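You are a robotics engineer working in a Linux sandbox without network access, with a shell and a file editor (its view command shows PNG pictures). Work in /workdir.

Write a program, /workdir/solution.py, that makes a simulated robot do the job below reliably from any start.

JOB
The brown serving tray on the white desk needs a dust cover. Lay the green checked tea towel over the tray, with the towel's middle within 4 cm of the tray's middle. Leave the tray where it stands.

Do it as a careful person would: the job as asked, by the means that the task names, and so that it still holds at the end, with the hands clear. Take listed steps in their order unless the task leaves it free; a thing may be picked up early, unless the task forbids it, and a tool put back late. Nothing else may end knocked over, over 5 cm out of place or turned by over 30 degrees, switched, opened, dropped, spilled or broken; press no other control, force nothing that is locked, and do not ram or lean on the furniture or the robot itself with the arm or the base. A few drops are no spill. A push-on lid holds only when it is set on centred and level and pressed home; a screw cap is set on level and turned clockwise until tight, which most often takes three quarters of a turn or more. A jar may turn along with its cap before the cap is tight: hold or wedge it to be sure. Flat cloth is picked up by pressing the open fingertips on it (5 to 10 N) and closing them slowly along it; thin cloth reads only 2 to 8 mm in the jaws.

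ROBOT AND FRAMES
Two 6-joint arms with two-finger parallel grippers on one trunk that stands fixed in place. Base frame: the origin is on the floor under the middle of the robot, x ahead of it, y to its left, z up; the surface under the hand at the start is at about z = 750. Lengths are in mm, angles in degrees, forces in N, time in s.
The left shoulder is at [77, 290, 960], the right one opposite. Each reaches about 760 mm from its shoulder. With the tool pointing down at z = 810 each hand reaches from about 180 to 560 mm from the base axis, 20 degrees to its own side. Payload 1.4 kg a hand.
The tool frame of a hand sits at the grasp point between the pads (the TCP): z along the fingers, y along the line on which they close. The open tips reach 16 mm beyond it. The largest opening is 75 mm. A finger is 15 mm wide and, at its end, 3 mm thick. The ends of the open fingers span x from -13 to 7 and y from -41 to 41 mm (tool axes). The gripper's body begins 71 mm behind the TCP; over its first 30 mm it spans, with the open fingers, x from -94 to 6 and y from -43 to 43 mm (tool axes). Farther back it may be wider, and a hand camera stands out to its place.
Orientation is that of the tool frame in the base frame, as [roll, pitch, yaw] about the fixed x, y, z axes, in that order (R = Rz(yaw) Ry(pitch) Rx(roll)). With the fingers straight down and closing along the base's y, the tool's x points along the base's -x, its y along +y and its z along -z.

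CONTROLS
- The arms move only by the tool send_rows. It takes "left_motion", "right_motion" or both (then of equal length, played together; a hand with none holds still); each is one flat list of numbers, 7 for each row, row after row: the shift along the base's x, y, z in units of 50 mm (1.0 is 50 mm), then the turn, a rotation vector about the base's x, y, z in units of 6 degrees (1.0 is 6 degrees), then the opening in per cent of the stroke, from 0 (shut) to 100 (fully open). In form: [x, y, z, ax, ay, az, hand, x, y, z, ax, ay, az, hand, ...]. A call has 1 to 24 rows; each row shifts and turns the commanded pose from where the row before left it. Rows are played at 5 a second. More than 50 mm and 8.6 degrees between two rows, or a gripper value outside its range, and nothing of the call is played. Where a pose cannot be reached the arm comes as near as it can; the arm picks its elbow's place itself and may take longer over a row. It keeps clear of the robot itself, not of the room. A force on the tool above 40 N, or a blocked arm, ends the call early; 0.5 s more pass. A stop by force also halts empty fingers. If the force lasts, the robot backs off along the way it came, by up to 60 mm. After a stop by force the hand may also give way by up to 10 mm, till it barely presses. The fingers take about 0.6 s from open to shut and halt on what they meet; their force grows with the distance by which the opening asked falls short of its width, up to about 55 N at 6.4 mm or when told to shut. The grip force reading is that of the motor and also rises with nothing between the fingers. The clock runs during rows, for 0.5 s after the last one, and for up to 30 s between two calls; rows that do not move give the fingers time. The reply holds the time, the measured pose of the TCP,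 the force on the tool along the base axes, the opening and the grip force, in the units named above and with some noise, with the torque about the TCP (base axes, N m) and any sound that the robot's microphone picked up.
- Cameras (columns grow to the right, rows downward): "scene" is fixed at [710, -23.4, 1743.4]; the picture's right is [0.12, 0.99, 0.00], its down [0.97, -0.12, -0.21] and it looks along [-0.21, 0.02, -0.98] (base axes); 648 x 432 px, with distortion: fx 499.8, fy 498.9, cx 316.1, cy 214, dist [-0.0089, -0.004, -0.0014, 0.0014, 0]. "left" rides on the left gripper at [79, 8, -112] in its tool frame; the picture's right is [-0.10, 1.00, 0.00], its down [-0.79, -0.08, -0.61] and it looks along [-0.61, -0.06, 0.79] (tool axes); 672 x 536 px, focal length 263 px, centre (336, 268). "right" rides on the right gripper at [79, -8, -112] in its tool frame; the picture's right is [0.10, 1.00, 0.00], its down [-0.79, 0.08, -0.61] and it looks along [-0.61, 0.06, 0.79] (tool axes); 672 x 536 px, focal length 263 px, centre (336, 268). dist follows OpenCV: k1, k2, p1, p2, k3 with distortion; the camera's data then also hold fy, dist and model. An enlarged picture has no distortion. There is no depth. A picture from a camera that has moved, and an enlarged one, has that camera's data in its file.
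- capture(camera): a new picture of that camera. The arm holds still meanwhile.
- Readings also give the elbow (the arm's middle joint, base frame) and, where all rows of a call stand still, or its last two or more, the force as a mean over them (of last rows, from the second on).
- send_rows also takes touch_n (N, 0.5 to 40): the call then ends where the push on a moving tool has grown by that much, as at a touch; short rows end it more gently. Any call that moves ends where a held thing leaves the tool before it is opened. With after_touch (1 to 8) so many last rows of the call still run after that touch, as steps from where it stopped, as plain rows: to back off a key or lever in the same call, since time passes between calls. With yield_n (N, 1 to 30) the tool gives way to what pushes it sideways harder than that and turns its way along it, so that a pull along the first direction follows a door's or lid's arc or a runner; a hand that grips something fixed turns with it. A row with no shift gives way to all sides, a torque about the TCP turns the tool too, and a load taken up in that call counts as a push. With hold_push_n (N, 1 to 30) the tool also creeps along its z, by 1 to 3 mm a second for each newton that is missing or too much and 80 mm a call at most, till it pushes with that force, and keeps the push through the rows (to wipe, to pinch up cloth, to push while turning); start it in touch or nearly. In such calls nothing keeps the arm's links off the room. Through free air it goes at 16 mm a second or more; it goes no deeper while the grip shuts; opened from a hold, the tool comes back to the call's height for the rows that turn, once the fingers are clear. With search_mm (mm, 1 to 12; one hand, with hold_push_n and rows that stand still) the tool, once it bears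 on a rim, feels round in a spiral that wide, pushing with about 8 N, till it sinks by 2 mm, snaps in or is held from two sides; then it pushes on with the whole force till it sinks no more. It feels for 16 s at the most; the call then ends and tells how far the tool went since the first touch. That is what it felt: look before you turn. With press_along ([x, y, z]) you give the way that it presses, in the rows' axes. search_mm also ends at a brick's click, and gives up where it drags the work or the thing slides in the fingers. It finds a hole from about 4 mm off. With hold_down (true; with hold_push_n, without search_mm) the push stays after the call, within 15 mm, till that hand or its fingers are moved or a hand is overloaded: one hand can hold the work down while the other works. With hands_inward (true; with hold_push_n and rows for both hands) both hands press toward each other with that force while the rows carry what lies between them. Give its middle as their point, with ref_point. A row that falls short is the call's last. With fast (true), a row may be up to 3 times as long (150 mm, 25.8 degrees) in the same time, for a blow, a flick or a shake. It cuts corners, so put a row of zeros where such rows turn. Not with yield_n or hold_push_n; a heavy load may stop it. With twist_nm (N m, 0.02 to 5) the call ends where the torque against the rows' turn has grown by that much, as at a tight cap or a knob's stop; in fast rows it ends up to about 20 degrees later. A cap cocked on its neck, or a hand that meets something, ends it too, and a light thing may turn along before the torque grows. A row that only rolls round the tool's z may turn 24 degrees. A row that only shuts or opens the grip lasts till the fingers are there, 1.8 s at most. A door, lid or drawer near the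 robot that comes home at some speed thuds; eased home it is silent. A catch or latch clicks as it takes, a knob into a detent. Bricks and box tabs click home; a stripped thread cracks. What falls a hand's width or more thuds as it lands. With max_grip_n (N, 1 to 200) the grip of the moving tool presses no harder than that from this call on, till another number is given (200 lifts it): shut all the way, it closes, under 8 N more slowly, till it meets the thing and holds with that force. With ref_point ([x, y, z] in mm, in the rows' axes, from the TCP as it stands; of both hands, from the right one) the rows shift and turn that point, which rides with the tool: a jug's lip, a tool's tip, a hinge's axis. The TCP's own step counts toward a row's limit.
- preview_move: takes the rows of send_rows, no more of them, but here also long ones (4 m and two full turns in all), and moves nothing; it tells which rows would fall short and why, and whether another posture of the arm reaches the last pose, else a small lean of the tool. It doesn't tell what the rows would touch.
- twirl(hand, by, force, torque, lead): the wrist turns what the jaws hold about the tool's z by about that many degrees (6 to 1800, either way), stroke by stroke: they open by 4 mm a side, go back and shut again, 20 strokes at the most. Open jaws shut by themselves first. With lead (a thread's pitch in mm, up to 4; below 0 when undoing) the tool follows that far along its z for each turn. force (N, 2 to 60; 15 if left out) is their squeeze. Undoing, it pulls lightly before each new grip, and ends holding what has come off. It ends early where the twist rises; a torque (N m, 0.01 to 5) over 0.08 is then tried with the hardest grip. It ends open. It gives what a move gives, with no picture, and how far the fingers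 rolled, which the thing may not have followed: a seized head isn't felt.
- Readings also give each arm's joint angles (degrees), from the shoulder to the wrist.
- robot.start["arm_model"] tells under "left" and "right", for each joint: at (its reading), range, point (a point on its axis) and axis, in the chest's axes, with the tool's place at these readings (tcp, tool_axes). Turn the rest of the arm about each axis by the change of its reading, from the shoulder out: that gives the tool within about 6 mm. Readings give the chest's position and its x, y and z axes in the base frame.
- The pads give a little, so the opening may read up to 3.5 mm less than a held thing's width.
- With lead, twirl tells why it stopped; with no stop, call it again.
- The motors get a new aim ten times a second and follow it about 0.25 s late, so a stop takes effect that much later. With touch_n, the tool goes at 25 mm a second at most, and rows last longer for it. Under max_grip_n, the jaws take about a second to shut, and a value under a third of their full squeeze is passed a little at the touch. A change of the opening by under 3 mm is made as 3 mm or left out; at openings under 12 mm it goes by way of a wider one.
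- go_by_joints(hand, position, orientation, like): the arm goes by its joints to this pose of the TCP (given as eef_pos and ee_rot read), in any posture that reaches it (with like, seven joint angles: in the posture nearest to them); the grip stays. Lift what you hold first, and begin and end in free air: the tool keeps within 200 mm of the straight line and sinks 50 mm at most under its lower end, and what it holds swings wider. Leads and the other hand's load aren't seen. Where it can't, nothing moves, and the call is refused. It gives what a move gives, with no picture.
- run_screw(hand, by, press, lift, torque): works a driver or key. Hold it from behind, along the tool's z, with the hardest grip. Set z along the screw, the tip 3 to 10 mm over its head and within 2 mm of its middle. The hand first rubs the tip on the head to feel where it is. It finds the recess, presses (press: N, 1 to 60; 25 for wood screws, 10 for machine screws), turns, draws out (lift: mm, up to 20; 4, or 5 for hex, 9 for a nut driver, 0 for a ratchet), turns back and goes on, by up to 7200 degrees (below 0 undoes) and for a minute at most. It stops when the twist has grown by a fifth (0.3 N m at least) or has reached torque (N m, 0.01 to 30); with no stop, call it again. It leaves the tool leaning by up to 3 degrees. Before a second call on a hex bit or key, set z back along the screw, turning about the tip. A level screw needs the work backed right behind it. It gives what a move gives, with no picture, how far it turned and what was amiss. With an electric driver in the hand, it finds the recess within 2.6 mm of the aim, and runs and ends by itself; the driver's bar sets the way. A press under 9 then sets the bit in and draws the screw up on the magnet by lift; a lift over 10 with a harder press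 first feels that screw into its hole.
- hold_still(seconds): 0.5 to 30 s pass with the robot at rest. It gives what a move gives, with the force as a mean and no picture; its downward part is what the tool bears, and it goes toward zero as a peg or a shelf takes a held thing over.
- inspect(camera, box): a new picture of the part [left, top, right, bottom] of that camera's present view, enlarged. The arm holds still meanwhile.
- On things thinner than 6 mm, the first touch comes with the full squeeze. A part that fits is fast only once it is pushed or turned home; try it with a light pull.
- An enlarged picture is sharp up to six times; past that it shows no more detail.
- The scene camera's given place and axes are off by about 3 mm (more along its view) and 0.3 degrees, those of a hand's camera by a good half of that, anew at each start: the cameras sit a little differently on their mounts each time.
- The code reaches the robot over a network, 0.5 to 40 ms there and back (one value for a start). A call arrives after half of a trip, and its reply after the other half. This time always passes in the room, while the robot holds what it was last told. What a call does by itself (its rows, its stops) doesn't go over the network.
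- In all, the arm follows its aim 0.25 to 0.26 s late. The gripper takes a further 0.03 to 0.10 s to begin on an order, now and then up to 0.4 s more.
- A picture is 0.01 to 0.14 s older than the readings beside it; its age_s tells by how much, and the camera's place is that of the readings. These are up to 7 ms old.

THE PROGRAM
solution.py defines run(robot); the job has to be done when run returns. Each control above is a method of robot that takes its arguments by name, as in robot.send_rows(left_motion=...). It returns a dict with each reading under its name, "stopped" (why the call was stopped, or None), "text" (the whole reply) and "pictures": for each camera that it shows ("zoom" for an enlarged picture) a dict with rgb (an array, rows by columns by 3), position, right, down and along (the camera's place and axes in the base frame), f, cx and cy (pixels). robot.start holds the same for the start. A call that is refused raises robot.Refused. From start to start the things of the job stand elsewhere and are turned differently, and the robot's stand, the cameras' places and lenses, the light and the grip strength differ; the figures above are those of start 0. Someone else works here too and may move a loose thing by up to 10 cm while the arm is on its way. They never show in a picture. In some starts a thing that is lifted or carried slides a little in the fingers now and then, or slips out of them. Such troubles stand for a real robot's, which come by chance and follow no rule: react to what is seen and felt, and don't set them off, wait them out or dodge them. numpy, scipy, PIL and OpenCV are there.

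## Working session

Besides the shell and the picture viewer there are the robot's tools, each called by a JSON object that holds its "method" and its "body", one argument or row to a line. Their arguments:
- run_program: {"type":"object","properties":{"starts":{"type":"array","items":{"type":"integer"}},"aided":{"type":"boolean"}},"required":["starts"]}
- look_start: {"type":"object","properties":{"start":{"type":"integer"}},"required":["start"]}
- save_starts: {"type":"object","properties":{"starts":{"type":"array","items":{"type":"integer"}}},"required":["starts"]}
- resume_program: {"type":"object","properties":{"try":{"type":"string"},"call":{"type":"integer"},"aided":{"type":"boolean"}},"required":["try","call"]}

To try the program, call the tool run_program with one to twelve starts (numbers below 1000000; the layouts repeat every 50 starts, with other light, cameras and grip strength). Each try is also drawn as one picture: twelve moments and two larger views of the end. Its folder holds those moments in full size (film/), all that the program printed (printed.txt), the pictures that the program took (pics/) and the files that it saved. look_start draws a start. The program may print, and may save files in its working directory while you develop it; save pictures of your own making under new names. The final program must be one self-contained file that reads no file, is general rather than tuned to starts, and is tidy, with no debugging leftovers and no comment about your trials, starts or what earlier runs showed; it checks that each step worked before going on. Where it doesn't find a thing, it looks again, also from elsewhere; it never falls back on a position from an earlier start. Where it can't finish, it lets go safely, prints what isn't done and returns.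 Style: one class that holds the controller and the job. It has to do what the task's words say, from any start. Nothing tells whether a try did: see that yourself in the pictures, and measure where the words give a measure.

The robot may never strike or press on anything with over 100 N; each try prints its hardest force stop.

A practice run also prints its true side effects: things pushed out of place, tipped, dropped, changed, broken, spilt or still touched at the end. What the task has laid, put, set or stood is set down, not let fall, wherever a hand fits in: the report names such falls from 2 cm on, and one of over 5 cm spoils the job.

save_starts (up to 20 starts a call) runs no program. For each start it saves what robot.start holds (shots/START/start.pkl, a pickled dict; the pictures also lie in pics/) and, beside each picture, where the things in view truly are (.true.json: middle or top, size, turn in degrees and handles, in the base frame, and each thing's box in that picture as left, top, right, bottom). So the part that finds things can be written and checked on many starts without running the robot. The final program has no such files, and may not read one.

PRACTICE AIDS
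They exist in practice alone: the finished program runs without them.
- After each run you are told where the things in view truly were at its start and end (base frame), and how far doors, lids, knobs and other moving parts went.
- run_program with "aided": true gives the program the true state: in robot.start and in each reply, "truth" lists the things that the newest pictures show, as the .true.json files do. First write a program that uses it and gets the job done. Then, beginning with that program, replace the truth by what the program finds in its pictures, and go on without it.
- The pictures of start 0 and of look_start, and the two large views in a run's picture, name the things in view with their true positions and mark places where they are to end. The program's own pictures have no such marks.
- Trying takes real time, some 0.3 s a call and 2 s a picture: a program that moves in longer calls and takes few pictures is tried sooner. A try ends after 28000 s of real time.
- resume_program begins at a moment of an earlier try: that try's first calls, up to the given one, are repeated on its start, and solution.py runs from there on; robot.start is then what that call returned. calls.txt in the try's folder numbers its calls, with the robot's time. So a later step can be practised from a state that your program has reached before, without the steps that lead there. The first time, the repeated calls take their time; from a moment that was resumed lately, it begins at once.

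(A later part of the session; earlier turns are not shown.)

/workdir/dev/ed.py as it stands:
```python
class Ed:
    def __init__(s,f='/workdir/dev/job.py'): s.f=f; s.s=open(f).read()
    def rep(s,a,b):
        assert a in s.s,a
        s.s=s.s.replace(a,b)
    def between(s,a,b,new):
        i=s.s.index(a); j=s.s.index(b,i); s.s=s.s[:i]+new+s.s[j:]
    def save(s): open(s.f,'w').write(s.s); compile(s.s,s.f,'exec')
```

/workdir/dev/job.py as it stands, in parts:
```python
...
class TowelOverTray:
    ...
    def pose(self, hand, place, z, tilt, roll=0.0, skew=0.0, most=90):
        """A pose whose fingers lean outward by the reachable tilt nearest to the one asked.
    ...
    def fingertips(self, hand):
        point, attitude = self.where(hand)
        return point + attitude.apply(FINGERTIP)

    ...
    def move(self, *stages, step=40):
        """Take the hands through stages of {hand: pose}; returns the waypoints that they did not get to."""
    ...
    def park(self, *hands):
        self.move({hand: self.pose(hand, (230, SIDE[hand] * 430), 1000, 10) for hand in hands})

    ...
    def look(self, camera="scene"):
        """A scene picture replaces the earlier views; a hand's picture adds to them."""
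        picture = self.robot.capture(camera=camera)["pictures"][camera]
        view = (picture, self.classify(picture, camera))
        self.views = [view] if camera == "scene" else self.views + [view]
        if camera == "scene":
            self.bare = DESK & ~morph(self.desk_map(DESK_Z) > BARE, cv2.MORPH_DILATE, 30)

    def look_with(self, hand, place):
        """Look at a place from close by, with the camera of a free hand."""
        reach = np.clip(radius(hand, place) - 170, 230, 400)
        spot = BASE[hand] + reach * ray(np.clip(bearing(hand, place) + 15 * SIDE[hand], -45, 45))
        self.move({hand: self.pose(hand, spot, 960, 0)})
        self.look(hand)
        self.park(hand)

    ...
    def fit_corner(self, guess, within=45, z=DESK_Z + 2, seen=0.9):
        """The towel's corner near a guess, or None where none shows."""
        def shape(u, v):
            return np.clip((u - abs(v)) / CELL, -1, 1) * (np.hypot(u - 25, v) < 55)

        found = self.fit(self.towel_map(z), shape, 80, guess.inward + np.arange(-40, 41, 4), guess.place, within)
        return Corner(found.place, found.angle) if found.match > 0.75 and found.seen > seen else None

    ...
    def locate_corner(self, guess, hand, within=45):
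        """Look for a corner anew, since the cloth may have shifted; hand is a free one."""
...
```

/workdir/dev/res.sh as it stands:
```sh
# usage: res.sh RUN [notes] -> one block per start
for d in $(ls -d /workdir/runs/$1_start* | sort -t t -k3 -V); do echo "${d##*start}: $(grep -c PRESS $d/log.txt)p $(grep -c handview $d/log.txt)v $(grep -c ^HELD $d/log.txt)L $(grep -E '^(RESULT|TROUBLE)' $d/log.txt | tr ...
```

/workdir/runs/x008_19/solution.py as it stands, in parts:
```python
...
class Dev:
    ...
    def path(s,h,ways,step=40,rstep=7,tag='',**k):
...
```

{"method": "run_program", "body": {
  "starts": [507,517,518,519,520,521,523,525,526,527,532,536]
}}

```text
start 507: the program ran to its end; ended at 126 s after 68 calls; force stops 0; side effects: none; picture: runs/048_start507/film.png
truly, at the start (base frame, mm): tea towel middle [600.0, 171.0, 751.0], its own corners [[387.0, 307.0, 752.0], [400.0, 12.0, 751.0], [816.0, 35.0, 754.0], [798.0, 331.0, 752.0]], 99% lying open; tray top [766.0, -185.0, 754.0], turned -81.0 degrees
truly, at the end (base frame, mm): tea towel middle [744.0, -192.0, 762.0], its own corners [[605.0, -386.0, 751.0], [811.0, -403.0, 753.0], [907.0, -16.0, 753.0], [629.0, 29.0, 751.0]], 85% lying open; tray top [766.0, -185.0, 754.0], turned -81.0 degrees; sponge middle [577.0, -550.0, 766.0]
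Done: the towel's middle is 21 mm from the tray's and 99% of the tray is covered.

start 517: the program ran to its end; ended at 136 s after 72 calls; force stops 0; side effects: none; picture: runs/048_start517/film.png
truly, at the start (base frame, mm): tea towel middle [600.0, 221.0, 751.0], its own corners [[387.0, 357.0, 752.0], [400.0, 62.0, 751.0], [816.0, 85.0, 754.0], [798.0, 382.0, 752.0]], 99% lying open; tray top [473.0, -154.0, 754.0], turned -26.0 degrees; serving tray middle [473.0, -154.0, 761.0], turned -26.0 degrees; sponge middle [441.0, -500.0, 766.0]
truly, at the end (base frame, mm): tea towel middle [461.0, -141.0, 759.0], its own corners [[501.0, -384.0, 756.0], [695.0, -188.0, 751.0], [445.0, 87.0, 751.0], [306.0, -102.0, 664.0]], 82% lying open; tray top [473.0, -154.0, 754.0], turned -26.0 degrees; sponge middle [441.0, -500.0, 766.0]; serving tray middle [473.0, -154.0, 761.0], turned -26.0 degrees
Done: the towel's middle is 15 mm from the tray's and 100% of the tray is covered.

start 518: the program ran to its end; ended at 127 s after 69 calls; force stops 0; side effects: none; picture: runs/048_start518/film.png
truly, at the start (base frame, mm): tea towel middle [550.0, 221.0, 751.0], its own corners [[337.0, 357.0, 752.0], [350.0, 62.0, 751.0], [766.0, 85.0, 754.0], [748.0, 382.0, 752.0]], 99% lying open; tray top [531.0, -376.0, 754.0], turned 39.0 degrees; serving tray middle [531.0, -376.0, 761.0], turned 39.0 degrees
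truly, at the end (base frame, mm): tea towel middle [533.0, -363.0, 762.0], its own corners [[423.0, -578.0, 751.0], [662.0, -540.0, 751.0], [641.0, -152.0, 751.0], [384.0, -180.0, 752.0]], 83% lying open; tray top [531.0, -376.0, 754.0], turned 39.0 degrees; sponge middle [450.0, -624.0, 766.0]; serving tray middle [531.0, -376.0, 761.0], turned 39.0 degrees
Done: the towel's middle is 14 mm from the tray's and 97% of the tray is covered.

start 519: the program ran to its end; ended at 155 s after 77 calls; force stops 0; side effects: none; picture: runs/048_start519/film.png
truly, at the start (base frame, mm): tea towel middle [550.0, 171.0, 751.0], its own corners [[337.0, 307.0, 752.0], [350.0, 12.0, 751.0], [766.0, 35.0, 754.0], [748.0, 332.0, 752.0]], 99% lying open; tray top [693.0, -185.0, 754.0], turned -17.0 degrees; serving tray middle [693.0, -185.0, 761.0], turned -17.0 degrees
truly, at the end (base frame, mm): tea towel middle [713.0, -200.0, 761.0], its own corners [[640.0, -414.0, 756.0], [833.0, -357.0, 756.0], [816.0, 16.0, 759.0], [530.0, -42.0, 751.0]], 83% lying open; tray top [693.0, -185.0, 754.0], turned -17.0 degrees; sponge middle [526.0, -550.0, 766.0]
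Done: the towel's middle is 19 mm from the tray's and 96% of the tray is covered.

start 520: the program ran to its end; ended at 112 s after 61 calls; force stops 0; side effects: none; picture: runs/048_start520/film.png
truly, at the start (base frame, mm): tea towel middle [500.0, 221.0, 751.0], its own corners [[287.0, 357.0, 752.0], [300.0, 62.0, 751.0], [716.0, 85.0, 754.0], [698.0, 382.0, 752.0]], 99% lying open; tray top [445.0, -400.0, 754.0], turned 175.0 degrees; serving tray middle [445.0, -400.0, 761.0], turned 175.0 degrees
truly, at the end (base frame, mm): tea towel middle [449.0, -390.0, 760.0], its own corners [[333.0, -589.0, 752.0], [566.0, -585.0, 751.0], [592.0, -194.0, 754.0], [297.0, -198.0, 752.0]], 85% lying open; tray top [445.0, -400.0, 754.0], turned 175.0 degrees; serving tray middle [445.0, -400.0, 761.0], turned 175.0 degrees; sponge middle [400.0, -619.0, 766.0]
Done: the towel's middle is 27 mm from the tray's and 98% of the tray is covered.

start 521: the program ran to its end; ended at 729 s after 367 calls; force stops 0; side effects: none; picture: runs/048_start521/film.png
truly, at the start (base frame, mm): tea towel middle [500.0, 221.0, 751.0], its own corners [[287.0, 357.0, 752.0], [300.0, 62.0, 751.0], [716.0, 85.0, 754.0], [698.0, 382.0, 752.0]], 99% lying open; tray top [556.0, -239.0, 754.0], turned -58.0 degrees; serving tray middle [556.0, -239.0, 761.0], turned -58.0 degrees
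truly, at the end (base frame, mm): tea towel middle [394.0, 328.0, 761.0], its own corners [[356.0, 162.0, 751.0], [407.0, 178.0, 763.0], [379.0, 440.0, 752.0], [357.0, 396.0, 767.0]], 33% lying open; tray top [556.0, -239.0, 754.0], turned -58.0 degrees; sponge middle [524.0, -500.0, 766.0]; serving tray middle [556.0, -239.0, 761.0], turned -58.0 degrees
Setback: a corner of the towel was not found.
Setback: the towel does not open out.
Setback: an arm did not get where it was sent.
Setback: an arm did not get where it was sent.
Setback: an arm did not get where it was sent.
Setback: the towel does not open out.
Not done: the towel does not lie over the tray as asked.

start 523: the program ran to its end; ended at 135 s after 77 calls; force stops 0; side effects: none; picture: runs/048_start523/film.png
truly, at the start (base frame, mm): tea towel middle [550.0, 271.0, 751.0], its own corners [[337.0, 407.0, 752.0], [350.0, 112.0, 751.0], [766.0, 135.0, 754.0], [748.0, 432.0, 752.0]], 99% lying open; tray top [714.0, -136.0, 754.0], turned 61.0 degrees; serving tray middle [714.0, -136.0, 761.0], turned 61.0 degrees
truly, at the end (base frame, mm): tea towel middle [714.0, -132.0, 761.0], its own corners [[609.0, -234.0, 752.0], [857.0, -306.0, 776.0], [857.0, 59.0, 754.0], [569.0, 66.0, 752.0]], 85% lying open; tray top [714.0, -136.0, 754.0], turned 61.0 degrees; sponge middle [518.0, -450.0, 766.0]
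Done: the towel's middle is 17 mm from the tray's and 100% of the tray is covered.

start 525: the program ran to its end; ended at 101 s after 55 calls; force stops 0; side effects: none; picture: runs/048_start525/film.png
truly, at the start (base frame, mm): tea towel middle [550.0, 221.0, 751.0], its own corners [[337.0, 357.0, 752.0], [350.0, 62.0, 751.0], [766.0, 85.0, 754.0], [748.0, 382.0, 752.0]], 99% lying open; tray top [477.0, -95.0, 754.0], turned -164.0 degrees; serving tray middle [477.0, -95.0, 761.0], turned -164.0 degrees; sponge middle [371.0, -500.0, 766.0]
truly, at the end (base frame, mm): tea towel middle [476.0, -102.0, 762.0], its own corners [[253.0, -16.0, 757.0], [305.0, -264.0, 757.0], [694.0, -215.0, 755.0], [646.0, 77.0, 752.0]], 85% lying open; tray top [477.0, -95.0, 754.0], turned -164.0 degrees; sponge middle [371.0, -500.0, 766.0]
Done: the towel's middle is 6 mm from the tray's and 100% of the tray is covered.

start 526: the program ran to its end; ended at 102 s after 55 calls; force stops 0; side effects: none; picture: runs/048_start526/film.png
truly, at the start (base frame, mm): tea towel middle [550.0, 221.0, 751.0], its own corners [[337.0, 357.0, 752.0], [350.0, 62.0, 751.0], [766.0, 85.0, 754.0], [748.0, 382.0, 752.0]], 99% lying open; tray top [457.0, -195.0, 754.0], turned 116.0 degrees; serving tray middle [457.0, -195.0, 761.0], turned 116.0 degrees
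truly, at the end (base frame, mm): tea towel middle [462.0, -193.0, 762.0], its own corners [[396.0, -430.0, 756.0], [640.0, -349.0, 754.0], [541.0, 32.0, 756.0], [265.0, -43.0, 752.0]], 85% lying open; tray top [457.0, -195.0, 754.0], turned 116.0 degrees; sponge middle [450.0, -578.0, 766.0]; serving tray middle [457.0, -195.0, 761.0], turned 116.0 degrees
Done: the towel's middle is 4 mm from the tray's and 100% of the tray is covered.

start 527: the program ran to its end; ended at 151 s after 74 calls; force stops 0; side effects: none; picture: runs/048_start527/film.png
truly, at the start (base frame, mm): tea towel middle [600.0, 271.0, 751.0], its own corners [[387.0, 407.0, 752.0], [400.0, 112.0, 751.0], [816.0, 135.0, 754.0], [798.0, 431.0, 752.0]], 99% lying open; tray top [550.0, -217.0, 754.0], turned -34.0 degrees; serving tray middle [550.0, -217.0, 761.0], turned -34.0 degrees
truly, at the end (base frame, mm): tea towel middle [554.0, -222.0, 762.0], its own corners [[571.0, -393.0, 752.0], [794.0, -263.0, 751.0], [508.0, 7.0, 751.0], [309.0, -189.0, 753.0]], 83% lying open; tray top [550.0, -217.0, 754.0], turned -34.0 degrees; sponge middle [557.0, -450.0, 766.0]
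Done: the towel's middle is 6 mm from the tray's and 100% of the tray is covered.

start 532: the program ran to its end; ended at 112 s after 65 calls; force stops 0; side effects: none; picture: runs/048_start532/film.png
truly, at the start (base frame, mm): tea towel middle [600.0, 171.0, 751.0], its own corners [[387.0, 307.0, 752.0], [400.0, 12.0, 751.0], [816.0, 35.0, 754.0], [798.0, 331.0, 752.0]], 99% lying open; tray top [527.0, -449.0, 754.0], turned -169.0 degrees; serving tray middle [527.0, -449.0, 761.0], turned -169.0 degrees
truly, at the end (base frame, mm): tea towel middle [534.0, -436.0, 760.0], its own corners [[444.0, -651.0, 756.0], [675.0, -603.0, 751.0], [644.0, -220.0, 756.0], [354.0, -269.0, 754.0]], 86% lying open; tray top [527.0, -449.0, 754.0], turned -169.0 degrees; serving tray middle [527.0, -449.0, 761.0], turned -169.0 degrees
Done: the towel's middle is 25 mm from the tray's and 97% of the tray is covered.

start 536: the program ran to its end; ended at 153 s after 85 calls; force stops 0; side effects: none; picture: runs/048_start536/film.png
truly, at the start (base frame, mm): tea towel middle [600.0, 271.0, 751.0], its own corners [[387.0, 407.0, 752.0], [400.0, 112.0, 751.0], [816.0, 135.0, 754.0], [798.0, 431.0, 752.0]], 99% lying open; tray top [561.0, -315.0, 754.0], turned 175.0 degrees; serving tray middle [561.0, -315.0, 761.0], turned 175.0 degrees
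truly, at the end (base frame, mm): tea towel middle [562.0, -328.0, 763.0], its own corners [[530.0, -541.0, 758.0], [777.0, -429.0, 755.0], [600.0, -101.0, 751.0], [344.0, -211.0, 751.0]], 86% lying open; tray top [561.0, -315.0, 754.0], turned 175.0 degrees; sponge middle [500.0, -494.0, 766.0]; serving tray middle [561.0, -315.0, 761.0], turned 175.0 degrees
Done: the towel's middle is 8 mm from the tray's and 97% of the tray is covered.
```

```bash
cd /workdir && bash dev/res.sh 048 2; head -50 runs/048_start521/log.txt | cut -c1-170; ls runs/048_start521/pics | grep png | head -20
```

```text
507: 3p 4v 2L seen [-21.   0.] cov 0.99 spr 0.84 aim [-18.6   1.9] L1 n-10 run335 tow210;
517: 4p 6v 2L seen [-11.   9.] cov 1.00 spr 0.85 aim [0. 0.] L1 n45 run295 tow0;
518: 3p 6v 2L seen [ 4. 13.] cov 0.97 spr 0.82 aim [-0.9 10. ] L1 n5 run335 tow0;
519: 4p 7v 1L seen [19.  0.] cov 0.96 spr 0.83 aim [-3.4 -3.4] L1 n10 run335 tow28;
520: 3p 5v 1L seen [ 8. 25.] cov 0.98 spr 0.84 aim [-1.1 -0.8] L1 n0 run320 tow50;
521: 11p 26v 10L TROUBLE a corner of the towel was not found;TROUBLE the towel does not open out;TROUBLE an arm did not get where it was sent;TROUBLE an arm did not get where it was sent;TROUBLE an arm did not get where it was sent;TROUBLE the towel does not open out;
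  NOTE left: row 5 (row 5: joint 4 at its end (1 is at the shoulder); short by 4.0 mm and 0.0 degrees) [-36.6, -10.4, 0.0, 92.8, 8
  NOTE left: row 9 (row 9: the arm would meet the other arm; short by 7.0 mm and 1.0 degrees) [77.4, 45.6, 0.0, 42.0, 33.4, 89.0, 
523: 4p 8v 1L seen [ 2. 17.] cov 1.00 spr 0.85 aim [-1.7 -1.2] L1 n0 run335 tow75;
525: 2p 5v 2L seen [ 3. -5.] cov 1.00 spr 0.83 aim [0. 0.] S-1 n10 run425 tow0;
526: 3p 5v 1L seen [1. 4.] cov 1.00 spr 0.83 aim [0. 0.] L1 n15 run325 tow0;
527: 4p 8v 1L seen [2. 6.] cov 1.00 spr 0.81 aim [0. 0.] L1 n40 run241 tow0;
532: 3p 6v 1L seen [ 5. 25.] cov 0.97 spr 0.85 aim [0.7 0.7] L1 n10 run295 tow36;
536: 4p 9v 2L seen [ 1. -7.] cov 0.97 spr 0.85 aim [0. 0.] L1 n25 run241 tow0;
 park t=2.4 l [ 228.  429. 1000.] err=[-2. -1. -0.] F=[-2. -4. -4.] w=75.0 gf=0.0 tilt=10 J7=0
 park t=2.4 r [ 228. -429.  999.] err=[-2.  1. -1.] F=[-1.  2. -3.] w=75.0 gf=0.1 tilt=9 J7=0
plan 0.739 -1 296.0 n 20 [ 686. -159.] [ 395. -265.] run 310 tow 0 off [-7. 19.] clutter (array([ 500., -540.]), array([ 550., -460.]))
plan 0.979 1 418.0 n 5 [ 325. -248.] [ 659. -219.] run 335 tow 0 off [0. 0.] clutter (array([ 500., -540.]), array([ 550., -460.]))
 touch t=8.0 l [315. 331. 827.] err=[4. 4. 2.] F=[3. 2. 1.] w=40.9 gf=0.0 tilt=17 J7=-36
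 touch t=9.3 l [310. 325. 781.] err=[-0. -3.  1.] F=[-0.  1.  2.] w=40.9 gf=0.0 tilt=16 J7=-36
 touch t=10.5 l [307. 326. 765.] err=[ 1. -1.  3.] F=[-0.  2.  8.] w=40.9 gf=0.5 tilt=16 J7=-35
  handview left [282.5 357.5] -42 guess [292.5 352.5] -42 miss [-6.9  5.8] z 750
 rise t=12.0 l [301. 326. 812.] err=[-6.  0. -8.] F=[-1. -1. -5.] w=40.9 gf=0.2 tilt=15 J7=-36
 touch t=13.2 l [309. 332. 785.] err=[ 5. -1.  4.] F=[ 0. -1.  3.] w=40.9 gf=0.0 tilt=15 J7=-35
 touch t=14.5 l [301. 332. 766.] err=[1. 0. 3.] F=[-4. -0.  7.] w=40.9 gf=0.0 tilt=14 J7=-35
  handview left [282.5 357.5] -42 guess [282.5 357.5] -42 miss [-0.9 -0.8] z 750
PRESS t=18.6 l [305. 332. 764.]  F=[-1. -1. 10.] w=2.2 gf=57.5 tilt=15 J7=-34
SHUT t=18.6 l [305. 332. 764.]  F=[-1. -1. 10.] w=2.2 gf=57.5 tilt=15 J7=-34
 rise t=19.9 l [294. 332. 809.] err=[-11.  -0. -11.] F=[-0. -0. -3.] w=2.2 gf=57.2 tilt=13 J7=-34
corner [292.5  85. ] 404 guess [305.  62.] 408 
 touch t=23.8 r [320. 106. 828.] err=[ 4. -1.  3.] F=[-5. -8.  1.] w=40.9 gf=0.1 tilt=21 J7=15
 touch t=25.1 r [315. 109. 784.] err=[1. 3. 3.] F=[ 1. -1.  2.] w=40.9 gf=0.1 tilt=20 J7=15
 touch t=26.3 r [313. 107. 776.] err=[ 2.  6. 14.] F=[2. 4. 8.] w=40.9 gf=0.1 tilt=21 J7=14
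  handview right [275.  107.5] 400 guess [292.5  85. ] 404 miss [-15.1  19.1] z 761
 rise t=27.8 r [306.  95. 803.] err=[ -7. -13. -28.] F=[ 0. -0. -3.] w=40.9 gf=0.1 tilt=18 J7=14
 touch t=28.9 r [301. 125. 790.] err=[ 2.  0. 10.] F=[-3. -6.  1.] w=40.9 gf=0.1 tilt=21 J7=14
 touch t=30.3 r [301. 129. 778.] err=[ 5. 10. 15.] F=[ 1. -0.  7.] w=40.9 gf=0.0 tilt=22 J7=14
  handview right [270.  107.5] 400 guess [275.  107.5] 400 miss [-8.2 -3.1] z 762
PRESS t=34.6 r [303. 135. 777.]  F=[ 1.  1. 10.] w=2.0 gf=56.9 tilt=24 J7=14
SHUT t=34.6 r [303. 135. 777.]  F=[ 1.  1. 10.] w=2.0 gf=56.9 tilt=24 J7=14
 rise t=36.0 r [294. 126. 797.] err=[ -9. -10. -35.] F=[-2. -3. -2.] w=2.0 gf=57.3 tilt=22 J7=15
 draw_near t=40.3 l [263. 394. 797.] err=[-0. -3.  5.] F=[ 0. -0.  2.] w=2.2 gf=56.9 tilt=1 J7=-0
 draw_near t=40.3 r [261. 197. 807.] err=[-2.  3. 15.] F=[-4. -9.  1.] w=2.0 gf=56.9 tilt=21 J7=0
 let_go t=43.4 l [264. 399. 865.] err=[-1.  0. -5.] F=[ 2. -0. -3.] w=34.1 gf=0.0 tilt=1 J7=0
 let_go t=44.8 l [268. 443. 981.] err=[0. 4. 1.] F=[ 3. -0.  0.] w=34.1 gf=0.2 tilt=21 J7=-0
 park t=45.9 l [ 230.  429. 1001.] err=[ 0. -1.  1.] F=[-1.  0.  0.] w=34.1 gf=0.0 tilt=10 J7=-0
 make_room t=47.6 r [299. 106. 817.] err=[ -1.  -7. -14.] F=[ 3.  6. -3.] w=2.0 gf=57.0 tilt=46 J7=-0
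corner [635. 125.] 502 guess [612. 136.] 498 
 touch t=50.9 l [610. 147. 833.] err=[-0.  2.  8.] F=[-12.   4.   0.] w=41.1 gf=0.0 tilt=27 J7=-20
 touch t=52.2 l [609. 146. 780.] err=[ 2. -0. -1.] F=[-2.  1.  1.] w=41.1 gf=0.1 tilt=24 J7=-21
 touch t=53.4 l [608. 146. 766.] err=[ 6. -2.  3.] F=[ 8. -2.  2.] w=41.1 gf=0.1 tilt=25 J7=-21
  handview left [632.5 142.5] 514 guess [635. 125.] 502 miss [-6.8 12. ] z 750
 rise t=54.9 l [599. 148. 803.] err=[ -9.   1. -17.] F=[ 6. -1. -2.] w=41.1 gf=0.1 tilt=23 J7=-21
 touch t=55.8 l [605. 152. 801.] err=[ 4. -6. 21.] F=[ 2. -2.  2.] w=41.1 gf=0.1 tilt=24 J7=-21
 touch t=57.6 l [600. 159. 765.] err=[ 5. -1.  3.] F=[ 4. -1.  3.] w=41.1 gf=0.1 tilt=23 J7=-21
  handview left [637.5 145. ] 514 guess [632.5 142.5] 514 miss [6.2 1.7] z 750
PRESS t=62.3 l [609. 155. 762.]  F=[ 4. -2.  9.] w=0.0 gf=43.7 tilt=27 J7=-20
SHUT t=62.3 l [609. 155. 762.]  F=[ 4. -2.  9.] w=0.0 gf=43.7 tilt=27 J7=-20
  handview left [655.  157.5] 514 guess [637.5 145. ] 514 miss [14.1 18.2] z 747
 rise t=63.8 l [580. 164. 767.] err=[-29.   9. -51.] F=[ 8. -2. -2.] w=0.0 gf=43.1 tilt=21 J7=-20
 let_go t=67.5 l [567. 174. 838.] err=[-1. -1. -5.] F=[ 0. -2. -3.] w=34.1 gf=0.1 tilt=20 J7=-21
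 let_go t=69.2 l [452. 256. 988.] err=[7. 1. 8.] F=[ 7. -2.  1.] w=34.1 gf=0.1 tilt=22 J7=-1
 park t=71.3 l [ 230.  434. 1002.] err=[0. 4. 2.] F=[2. 0. 2.] w=34.1 gf=0.0 tilt=10 J7=0
 look_with t=73.5 l [456. 286. 962.] err=[-4. -0.  2.] F=[-3.  1. -1.] w=34.1 gf=0.0 tilt=2 J7=1
000_left.png
000_right.png
000_scene.png
002_scene.png
003_right.png
004_scene.png
009_left.png
014_left.png
018_scene.png
023_right.png
028_right.png
040_scene.png
045_left.png
049_left.png
052_left.png
059_scene.png
061_left.png
073_scene.png
078_left.png
082_left.png
```

```bash
cd /workdir && cat dev/mont.py; D=runs/048_start521/pics; python3 dev/mont.py 3 530 $D/040_scene.png $D/045_left.png $D/049_left.png $D/052_left.png $D/059_scene.png $D/061_left.png; sed -n 50,75p runs/048_start521/log.txt | cut -c1-170
```

```text
import sys,cv2,numpy as np,glob,os
def mont(files,out,cols=3,w=560,gain=1.7):
    ims=[]
    for f in files:
        im=cv2.imread(f); h=int(w*0.75)
        sc=min(w/im.shape[1],h/im.shape[0]); im=cv2.resize(im,None,fx=sc,fy=sc,interpolation=cv2.INTER_AREA)
        c=np.zeros((h,w,3),np.uint8); c[:im.shape[0],:im.shape[1]]=cv2.convertScaleAbs(im,alpha=gain)
        cv2.putText(c,'/'.join(f.split('/')[-3::2])[:-4],(4,16),0,.5,(0,255,255),1); ims.append(c)
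    while len(ims)%cols: ims.append(np.zeros_like(ims[0]))
    cv2.imwrite(out,np.vstack([np.hstack(ims[i:i+cols]) for i in range(0,len(ims),cols)]))
if __name__=='__main__':
    cols=int(sys.argv[1]); w=int(sys.argv[2])
    mont(sys.argv[3:],'/workdir/pics/m.png',cols,w)
 look_with t=73.5 l [456. 286. 962.] err=[-4. -0.  2.] F=[-3.  1. -1.] w=34.1 gf=0.0 tilt=2 J7=1
 park t=75.5 l [234. 430. 999.] err=[ 4. -0. -1.] F=[ 3. -1.  0.] w=34.1 gf=0.1 tilt=11 J7=1
TROUBLE a corner of the towel was not found
  NOTE left hand out of reach, approached as far as the arm can: row 5 (row 5: joint 4 at its end (1 is at the shoulder); short by 4.0 mm and 0.0 degrees) [-36.6, -10.4, 
 let_go t=79.1 l [ 226.  422. 1067.] err=[-2. -2. -6.] F=[-2. -3. -4.] w=34.1 gf=0.2 tilt=10 J7=0
 let_go t=80.2 l [238. 477. 981.] err=[0. 1. 1.] F=[ 1. -0.  1.] w=34.1 gf=0.0 tilt=20 J7=-0
 park t=81.1 l [ 228.  429. 1000.] err=[-2. -1. -0.] F=[-3.  1. -2.] w=34.1 gf=0.1 tilt=10 J7=-0
 trail t=95.5 r [ 358. -238.  804.] err=[-2.  2.  4.] F=[-4.  1.  1.] w=1.8 gf=57.0 tilt=15 J7=10
 touch t=99.6 l [453.  46. 828.] err=[1. 1. 3.] F=[-8.  4.  1.] w=40.9 gf=0.1 tilt=20 J7=-34
 touch t=100.9 l [452.  46. 784.] err=[ 1. -1.  4.] F=[ 2. -1.  1.] w=40.9 gf=0.1 tilt=20 J7=-36
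 touch t=102.1 l [449.  49. 766.] err=[ 2. -1.  3.] F=[-2.  2.  4.] w=40.9 gf=0.1 tilt=20 J7=-36
  handview left [467.5  77.5] -106 guess [472.5  67.5] -106 miss [-2.6  8.4] z 750
 rise t=103.5 l [443.  52. 804.] err=[ -6.   4. -16.] F=[ 1. -0. -2.] w=40.9 gf=0.1 tilt=19 J7=-36
 touch t=104.5 l [453.  49. 796.] err=[ 4. -6. 16.] F=[ 1. -0.  2.] w=40.9 gf=0.1 tilt=21 J7=-36
 touch t=106.0 l [446.  58. 765.] err=[ 2. -0.  3.] F=[ 0. -2.  4.] w=40.9 gf=0.1 tilt=20 J7=-36
  handview left [457.5  85. ] -98 guess [467.5  77.5] -106 miss [-4.6  1.6] z 750
PRESS t=110.5 l [451.  53. 763.]  F=[-1. -0.  9.] w=1.5 gf=57.2 tilt=23 J7=-35
SHUT t=110.5 l [451.  53. 763.]  F=[-1. -0.  9.] w=1.5 gf=57.2 tilt=23 J7=-35
 rise t=111.8 l [431.  66. 784.] err=[-20.  13. -34.] F=[ 2. -1. -2.] w=1.5 gf=56.8 tilt=19 J7=-35
 hang t=115.5 l [ 445.  161. 1059.] err=[ 5. -4.  5.] F=[-0. -0. -0.] w=1.5 gf=56.9 tilt=41 J7=-32
 hang t=115.5 r [ 440. -249. 1052.] err=[-0.  2. -2.] F=[-3.  0. -3.] w=2.0 gf=56.2 tilt=40 J7=-5
 carry t=118.3 l [ 292.  359. 1057.] err=[2. 1. 3.] F=[ 2. -0.  5.] w=1.5 gf=56.2 tilt=40 J7=-56
 carry t=118.3 r [ 294.  -61. 1057.] err=[ 4. -3.  3.] F=[2. 0. 2.] w=2.0 gf=57.1 tilt=40 J7=28
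 carry t=119.0 l [ 289.  359. 1054.] err=[-1.  1. -0.] F=[2. 2. 2.] w=1.5 gf=57.0 tilt=40 J7=-56
 carry t=119.0 r [ 290.  -58. 1051.] err=[-0. -0. -3.] F=[3. 1. 4.] w=2.0 gf=56.9 tilt=39 J7=28
 unfold t=129.0 l [560. 359. 814.] err=[0. 1. 4.] F=[-8. -0.  1.] w=1.5 gf=57.1 tilt=15 J7=-57
```

View /workdir/pics/m.png

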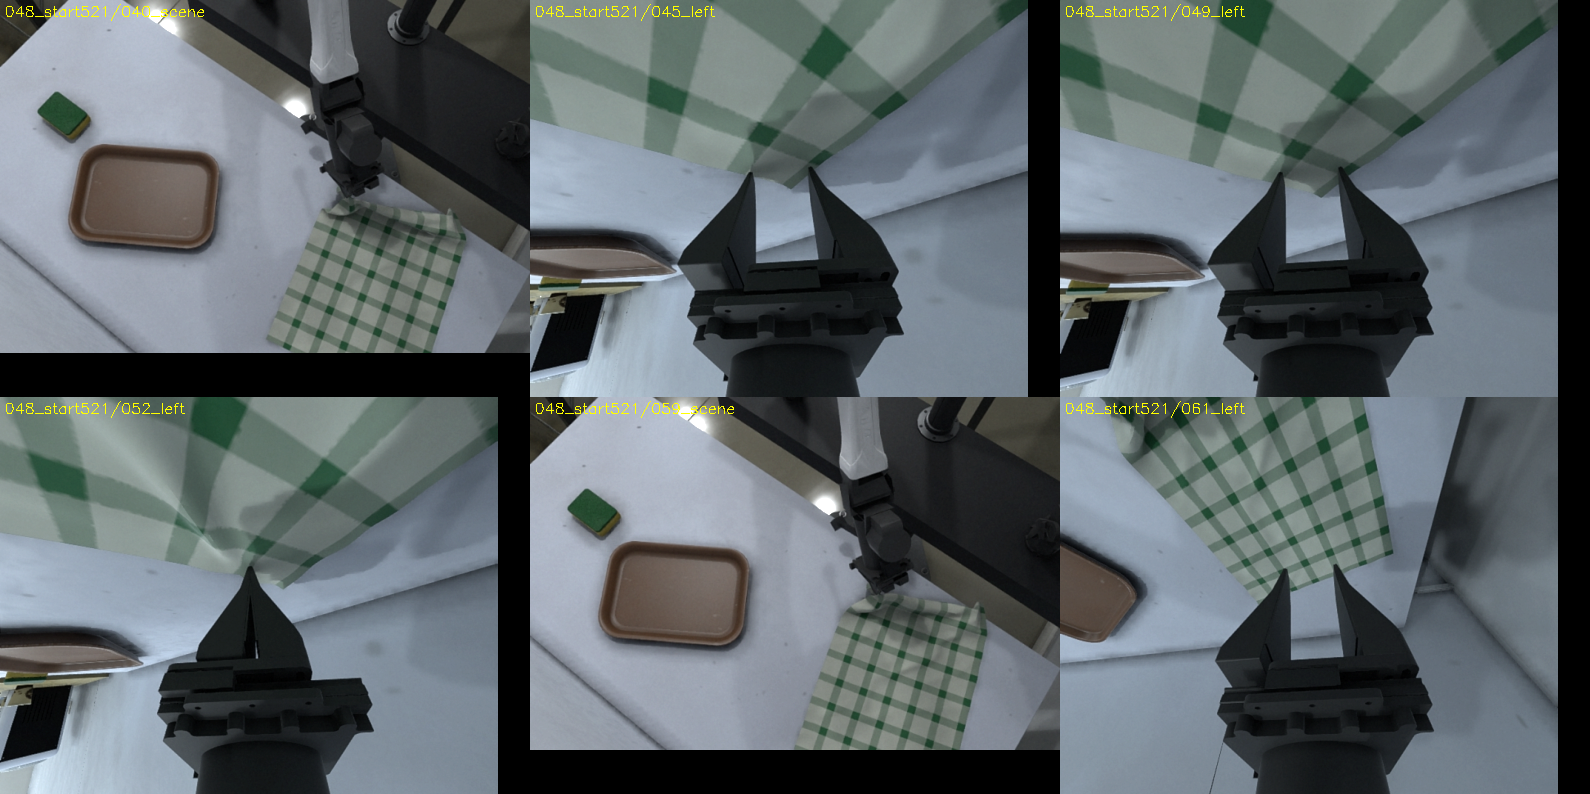

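```bash
cd /workdir && cat > dev/p14.py <<'EOF'
import sys; sys.path.insert(0,'/workdir/dev')
from ed import Ed
e=Ed()
e.rep('''        """Look at a place from close by, with the camera of a free hand."""
''','''        """Look at a place with the camera of a free hand, at two tilts since the fingers hide a part of it."""
''')
e.rep('''        self.move({hand: self.pose(hand, spot, 960, 0)})
        self.look(hand)
        self.park(hand)
''','''        for tilt in (0, 28):
            self.move({hand: self.pose(hand, spot, 960, tilt)})
            self.look(hand)
        self.park(hand)
''')
e.between('    def locate_corner(','    # ---------------------------------------------------------------- planning','''    def locate_corner(self, guess, hand):
        """Look for a corner anew, since the cloth may have shifted; hand is a free one.

        Where it doesn't show from afar, the guess stands till the hand's camera is on the spot.
        """
        self.look()
        if corner := self.fit_corner(guess) or self.fit_corner(guess, 130):
            return corner
        self.look_with(hand, guess.place)
        return self.fit_corner(guess, 130) or self.fit_corner(guess, 130, seen=0.6) or guess

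''')
e.rep('''            if seen:
                offset = seen.place - self.fingertips(hand)[:2]
''','''            if seen:
                corner, offset = seen, seen.place - self.fingertips(hand)[:2]
''')
e.save()
EOF
python3 dev/p14.py && cat dev/job.py dev/dbg.py > solution.py; sed -n 50,62p runs/048_start521/calls.txt | cut -c1-120; grep -n "def take(" -A32 dev/job.py
```

```text
50 73.5 s capture
51 75.5 s send_rows
52 77.5 s send_rows
53 79.1 s send_rows
54 80.2 s send_rows
55 81.1 s send_rows
56 86.5 s send_rows
57 91.9 s send_rows
58 95.5 s send_rows
59 95.5 s capture
60 99.6 s send_rows
61 100.9 s send_rows
62 102.1 s send_rows
598:    def take(self, hand, corner):
599-        """Pinch a corner up, with a wider and more level hand at each new attempt."""
600-        cant = 0.0
601-        for attempt, opening in enumerate((PINCH_OPENING, 60, 70, 70, 80, 80)):
602-            if not self.pinchable(hand, corner, leeway=15):
603-                raise Trouble("a corner of the towel lies where it cannot be pinched")
604-            self.opening[hand] = opening
605-            seen = self.aim(hand, corner, cant)
606-            if not seen and attempt > 1 and norm(self.fingertips(hand)[:2] - corner.place) < 80:
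607-                seen = corner
608-            if seen:
609-                corner, offset = seen, seen.place - self.fingertips(hand)[:2]
610-                if self.pinch(hand):
611-                    self.rise(hand)
612-                    if self.pinches(hand):
613-                        depth = (STROKE * opening / 200 - offset @ ray(seen.inward)) / math.sqrt(2)
614-                        self.holding[hand] = Grip(depth, self.state[hand + "_finger_force"])
615-                        return
616-                elif after := self.corner_at_fingers(hand, seen):
617-                    # One finger alone drags the cloth toward the other, which is too high.
618-                    dragged = (after.place - self.fingertips(hand)[:2] - offset) @ ray(bearing(hand, seen.place) + 90)
619-                    cant += np.clip(dragged / 4, -4, 4) / (attempt + 1)
620-            self.rise(hand)
621-            self.let_go(hand)
622-            corner = self.locate_corner(corner, hand)
623-        raise Trouble("a corner of the towel could not be pinched up")
624-
625-    def draw_near(self, hand, far, near):
626-        """Drag the towel by the edge opposite a far corner, until the hand can reach that corner.
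627-
628-        The other hand takes the near corner, at the far one's side, and keeps it.
629-        """
630-        along = (far.place - near.place) / norm(far.place - near.place)
```

```bash
cd /workdir && cat > dev/p15.py <<'EOF'
import sys; sys.path.insert(0,'/workdir/dev')
from ed import Ed
e=Ed()
e.rep('''                    cant += np.clip(dragged / 4, -4, 4) / (attempt + 1)
''','''                    cant += np.clip(dragged / 4, -4, 4) / (attempt + 1)
                    corner = after
''')
e.save()
EOF
python3 dev/p15.py && cat dev/job.py dev/dbg.py > solution.py
```

```text
(no output)
```

{"method": "run_program", "body": {
  "starts": [521,528,529,530,531,533,534,535,537,538,545,548]
}}

```text
start 521: the program ran to its end; ended at 117 s after 73 calls; force stops 0; side effects: none; picture: runs/049_start521/film.png
truly, at the start (base frame, mm): tea towel middle [500.0, 221.0, 751.0], its own corners [[287.0, 357.0, 752.0], [300.0, 62.0, 751.0], [716.0, 85.0, 754.0], [698.0, 382.0, 752.0]], 99% lying open; tray top [556.0, -239.0, 754.0], turned -58.0 degrees; serving tray middle [556.0, -239.0, 761.0], turned -58.0 degrees
truly, at the end (base frame, mm): tea towel middle [557.0, -240.0, 763.0], its own corners [[508.0, -424.0, 751.0], [711.0, -400.0, 751.0], [683.0, -35.0, 751.0], [412.0, -53.0, 752.0]], 79% lying open; tray top [556.0, -239.0, 754.0], turned -58.0 degrees; sponge middle [524.0, -500.0, 766.0]; serving tray middle [556.0, -239.0, 761.0], turned -58.0 degrees
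Done: the towel's middle is 11 mm from the tray's and 99% of the tray is covered.

start 528: the program ran to its end; ended at 140 s after 65 calls; force stops 0; side effects: none; picture: runs/049_start528/film.png
truly, at the start (base frame, mm): tea towel middle [500.0, 271.0, 751.0], its own corners [[287.0, 407.0, 752.0], [300.0, 112.0, 751.0], [716.0, 135.0, 754.0], [698.0, 432.0, 752.0]], 99% lying open; tray top [404.0, -258.0, 754.0], turned 112.0 degrees; serving tray middle [404.0, -258.0, 761.0], turned 112.0 degrees
truly, at the end (base frame, mm): tea towel middle [394.0, -264.0, 762.0], its own corners [[320.0, -500.0, 753.0], [563.0, -416.0, 753.0], [479.0, -51.0, 765.0], [205.0, -105.0, 752.0]], 85% lying open; tray top [404.0, -258.0, 754.0], turned 112.0 degrees; sponge middle [400.0, -616.0, 766.0]; serving tray middle [404.0, -258.0, 761.0], turned 112.0 degrees
Done: the towel's middle is 11 mm from the tray's and 100% of the tray is covered.

start 529: the program ran to its end; ended at 87 s after 50 calls; force stops 0; side effects: none; picture: runs/049_start529/film.png
truly, at the start (base frame, mm): tea towel middle [550.0, 171.0, 751.0], its own corners [[337.0, 307.0, 752.0], [350.0, 12.0, 751.0], [766.0, 35.0, 754.0], [748.0, 332.0, 752.0]], 99% lying open; tray top [536.0, -218.0, 754.0], turned -76.0 degrees; serving tray middle [536.0, -218.0, 761.0], turned -76.0 degrees
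truly, at the end (base frame, mm): tea towel middle [526.0, -229.0, 762.0], its own corners [[483.0, -446.0, 752.0], [677.0, -397.0, 751.0], [615.0, -8.0, 751.0], [339.0, -70.0, 752.0]], 82% lying open; tray top [536.0, -218.0, 754.0], turned -76.0 degrees; sponge middle [348.0, -550.0, 766.0]; serving tray middle [536.0, -218.0, 761.0], turned -76.0 degrees
Done: the towel's middle is 8 mm from the tray's and 100% of the tray is covered.

start 530: the program ran to its end; ended at 94 s after 54 calls; force stops 0; side effects: none; picture: runs/049_start530/film.png
truly, at the start (base frame, mm): tea towel middle [550.0, 271.0, 751.0], its own corners [[337.0, 407.0, 752.0], [350.0, 112.0, 751.0], [766.0, 135.0, 754.0], [748.0, 432.0, 752.0]], 99% lying open; tray top [491.0, -260.0, 754.0], turned -92.0 degrees; serving tray middle [491.0, -260.0, 761.0], turned -92.0 degrees
truly, at the end (base frame, mm): tea towel middle [485.0, -259.0, 761.0], its own corners [[416.0, -369.0, 751.0], [632.0, -443.0, 751.0], [606.0, -53.0, 759.0], [321.0, -77.0, 752.0]], 81% lying open; tray top [491.0, -260.0, 754.0], turned -92.0 degrees; sponge middle [450.0, -563.0, 766.0]; serving tray middle [491.0, -260.0, 761.0], turned -92.0 degrees
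Done: the towel's middle is 14 mm from the tray's and 100% of the tray is covered.

start 531: the program ran to its end; ended at 90 s after 50 calls; force stops 0; side effects: none; picture: runs/049_start531/film.png
truly, at the start (base frame, mm): tea towel middle [550.0, 221.0, 751.0], its own corners [[337.0, 357.0, 752.0], [350.0, 62.0, 751.0], [766.0, 85.0, 754.0], [748.0, 382.0, 752.0]], 99% lying open; tray top [536.0, -150.0, 754.0], turned -40.0 degrees; serving tray middle [536.0, -150.0, 761.0], turned -40.0 degrees
truly, at the end (base frame, mm): tea towel middle [543.0, -149.0, 762.0], its own corners [[595.0, -388.0, 753.0], [778.0, -197.0, 766.0], [526.0, 80.0, 753.0], [301.0, -102.0, 752.0]], 84% lying open; tray top [536.0, -150.0, 754.0], turned -40.0 degrees; sponge middle [500.0, -500.0, 766.0]
Done: the towel's middle is 4 mm from the tray's and 100% of the tray is covered.

start 533: the program ran to its end; ended at 92 s after 50 calls; force stops 0; side effects: none; picture: runs/049_start533/film.png
truly, at the start (base frame, mm): tea towel middle [550.0, 171.0, 751.0], its own corners [[337.0, 307.0, 752.0], [350.0, 12.0, 751.0], [766.0, 35.0, 754.0], [748.0, 332.0, 752.0]], 99% lying open; tray top [503.0, -244.0, 754.0], turned -95.0 degrees; serving tray middle [503.0, -244.0, 761.0], turned -95.0 degrees
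truly, at the end (base frame, mm): tea towel middle [494.0, -251.0, 761.0], its own corners [[395.0, -348.0, 753.0], [648.0, -435.0, 752.0], [612.0, -40.0, 755.0], [330.0, -69.0, 752.0]], 82% lying open; tray top [503.0, -244.0, 754.0], turned -95.0 degrees; sponge middle [396.0, -550.0, 766.0]; serving tray middle [503.0, -244.0, 761.0], turned -95.0 degrees
Done: the towel's middle is 10 mm from the tray's and 100% of the tray is covered.

start 534: the program ran to its end; ended at 122 s after 67 calls; force stops 0; side effects: none; picture: runs/049_start534/film.png
truly, at the start (base frame, mm): tea towel middle [600.0, 271.0, 751.0], its own corners [[387.0, 407.0, 752.0], [400.0, 112.0, 751.0], [816.0, 135.0, 754.0], [798.0, 432.0, 752.0]], 99% lying open; tray top [482.0, -251.0, 754.0], turned 160.0 degrees; serving tray middle [482.0, -251.0, 761.0], turned 160.0 degrees
truly, at the end (base frame, mm): tea towel middle [473.0, -252.0, 761.0], its own corners [[429.0, -460.0, 755.0], [680.0, -362.0, 752.0], [523.0, -34.0, 752.0], [296.0, -145.0, 695.0]], 80% lying open; tray top [482.0, -251.0, 754.0], turned 160.0 degrees; sponge middle [500.0, -584.0, 766.0]; serving tray middle [482.0, -251.0, 761.0], turned 160.0 degrees
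Done: the towel's middle is 17 mm from the tray's and 98% of the tray is covered.

start 535: the program ran to its end; ended at 71 s after 41 calls; force stops 0; side effects: none; picture: runs/049_start535/film.png
truly, at the start (base frame, mm): tea towel middle [550.0, 171.0, 751.0], its own corners [[337.0, 307.0, 752.0], [350.0, 12.0, 751.0], [766.0, 35.0, 754.0], [748.0, 332.0, 752.0]], 99% lying open; tray top [435.0, -228.0, 754.0], turned -133.0 degrees; serving tray middle [435.0, -228.0, 761.0], turned -133.0 degrees
truly, at the end (base frame, mm): tea towel middle [433.0, -227.0, 759.0], its own corners [[239.0, -133.0, 704.0], [276.0, -400.0, 760.0], [655.0, -334.0, 754.0], [598.0, -44.0, 752.0]], 88% lying open; tray top [435.0, -228.0, 754.0], turned -133.0 degrees; sponge middle [415.0, -550.0, 766.0]; serving tray middle [435.0, -228.0, 761.0], turned -133.0 degrees
Done: the towel's middle is 2 mm from the tray's and 99% of the tray is covered.

start 537: the program ran to its end; ended at 158 s after 93 calls; force stops 0; side effects: none; picture: runs/049_start537/film.png
truly, at the start (base frame, mm): tea towel middle [550.0, 271.0, 751.0], its own corners [[337.0, 407.0, 752.0], [350.0, 112.0, 751.0], [766.0, 135.0, 754.0], [748.0, 432.0, 752.0]], 99% lying open; tray top [689.0, -138.0, 754.0], turned -71.0 degrees; serving tray middle [689.0, -138.0, 761.0], turned -71.0 degrees; sponge middle [499.0, -450.0, 766.0]
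truly, at the end (base frame, mm): tea towel middle [682.0, -145.0, 761.0], its own corners [[595.0, -374.0, 753.0], [857.0, -274.0, 771.0], [769.0, 76.0, 751.0], [513.0, 32.0, 753.0]], 83% lying open; tray top [689.0, -138.0, 754.0], turned -71.0 degrees; sponge middle [499.0, -450.0, 766.0]
Done: the towel's middle is 10 mm from the tray's and 100% of the tray is covered.

start 538: the program ran to its end; ended at 95 s after 54 calls; force stops 0; side effects: none; picture: runs/049_start538/film.png
truly, at the start (base frame, mm): tea towel middle [600.0, 221.0, 751.0], its own corners [[387.0, 357.0, 752.0], [400.0, 62.0, 751.0], [816.0, 85.0, 754.0], [798.0, 381.0, 752.0]], 99% lying open; tray top [434.0, -116.0, 754.0], turned -82.0 degrees; serving tray middle [434.0, -116.0, 761.0], turned -82.0 degrees; sponge middle [359.0, -500.0, 766.0]
truly, at the end (base frame, mm): tea towel middle [434.0, -113.0, 760.0], its own corners [[338.0, -341.0, 752.0], [587.0, -286.0, 751.0], [542.0, 100.0, 756.0], [306.0, 54.0, 698.0]], 81% lying open; tray top [434.0, -116.0, 754.0], turned -82.0 degrees; sponge middle [359.0, -500.0, 766.0]; serving tray middle [434.0, -116.0, 761.0], turned -82.0 degrees
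Done: the towel's middle is 18 mm from the tray's and 100% of the tray is covered.

start 545: the program ran to its end; ended at 119 s after 66 calls; force stops 0; side effects: none; picture: runs/049_start545/film.png
truly, at the start (base frame, mm): tea towel middle [600.0, 221.0, 751.0], its own corners [[387.0, 357.0, 752.0], [400.0, 62.0, 751.0], [816.0, 85.0, 754.0], [798.0, 381.0, 752.0]], 99% lying open; tray top [591.0, -275.0, 754.0], turned 158.0 degrees; serving tray middle [591.0, -275.0, 761.0], turned 158.0 degrees; sponge middle [392.0, -500.0, 766.0]
truly, at the end (base frame, mm): tea towel middle [595.0, -292.0, 761.0], its own corners [[601.0, -515.0, 752.0], [814.0, -380.0, 766.0], [602.0, -57.0, 751.0], [362.0, -221.0, 753.0]], 85% lying open; tray top [591.0, -275.0, 754.0], turned 158.0 degrees; sponge middle [392.0, -500.0, 766.0]
Done: the towel's middle is 5 mm from the tray's and 99% of the tray is covered.

start 548: the program ran to its end; ended at 148 s after 63 calls; force stops 0; side effects: none; picture: runs/049_start548/film.png
truly, at the start (base frame, mm): tea towel middle [600.0, 171.0, 751.0], its own corners [[387.0, 307.0, 752.0], [400.0, 12.0, 751.0], [816.0, 35.0, 754.0], [798.0, 331.0, 752.0]], 99% lying open; tray top [707.0, -243.0, 754.0], turned 108.0 degrees; serving tray middle [707.0, -243.0, 761.0], turned 108.0 degrees; sponge middle [537.0, -550.0, 766.0]
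truly, at the end (base frame, mm): tea towel middle [711.0, -252.0, 761.0], its own corners [[623.0, -359.0, 753.0], [871.0, -428.0, 751.0], [831.0, -39.0, 757.0], [543.0, -72.0, 751.0]], 84% lying open; tray top [707.0, -243.0, 754.0], turned 108.0 degrees; sponge middle [537.0, -550.0, 766.0]
Done: the towel's middle is 10 mm from the tray's and 100% of the tray is covered.
```

```bash
cd /workdir && cp dev/job.py dev/job_v12.py; bash dev/res.sh 049 2; python3 dev/fin.py 049 4
```

```text
521: 4p 9v 1L seen [7. 8.] cov 0.99 spr 0.79 aim [0. 0.] L1 n5 run335 tow0;
528: 4p 6v 1L seen [-11.   1.] cov 1.00 spr 0.83 aim [0. 0.] L1 n10 run275 tow0;
529: 3p 4v 1L seen [-8. -1.] cov 1.00 spr 0.79 aim [0. 0.] L1 n10 run335 tow0;
530: 3p 5v 1L seen [-1. 14.] cov 1.00 spr 0.79 aim [0. 0.] L1 n5 run335 tow0;
531: 3p 4v 1L seen [ 4. -1.] cov 1.00 spr 0.82 aim [0. 0.] L1 n40 run335 tow0;
533: 3p 4v 1L seen [-10.   0.] cov 1.00 spr 0.84 aim [0. 0.] L1 n5 run335 tow0;
534: 4p 7v 1L seen [-13.  10.] cov 0.98 spr 0.82 aim [0. 0.] L1 n25 run320 tow0;
535: 2p 4v 1L seen [2. 0.] cov 0.99 spr 0.92 aim [0. 0.] S-1 n15 run430 tow0;
537: 5p 12v 1L seen [-8. -6.] cov 1.00 spr 0.82 aim [-4.9 -0.9] L1 n10 run335 tow0;
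  NOTE right: row 1 (row 1: the arm can't take that pose from this posture; short by 0.0 mm and 5.0 degrees) [-18.2, 12.2, 0.0, 13
538: 3p 5v 1L seen [-17.   5.] cov 1.00 spr 0.89 aim [0. 0.] L1 n10 run315 tow0;
545: 4p 7v 1L seen [ 1. -5.] cov 0.99 spr 0.83 aim [0. 0.] L1 n30 run320 tow0;
548: 3p 4v 1L seen [8. 5.] cov 1.00 spr 0.82 aim [-7.4  8.2] L1 n5 run335 tow75;
```

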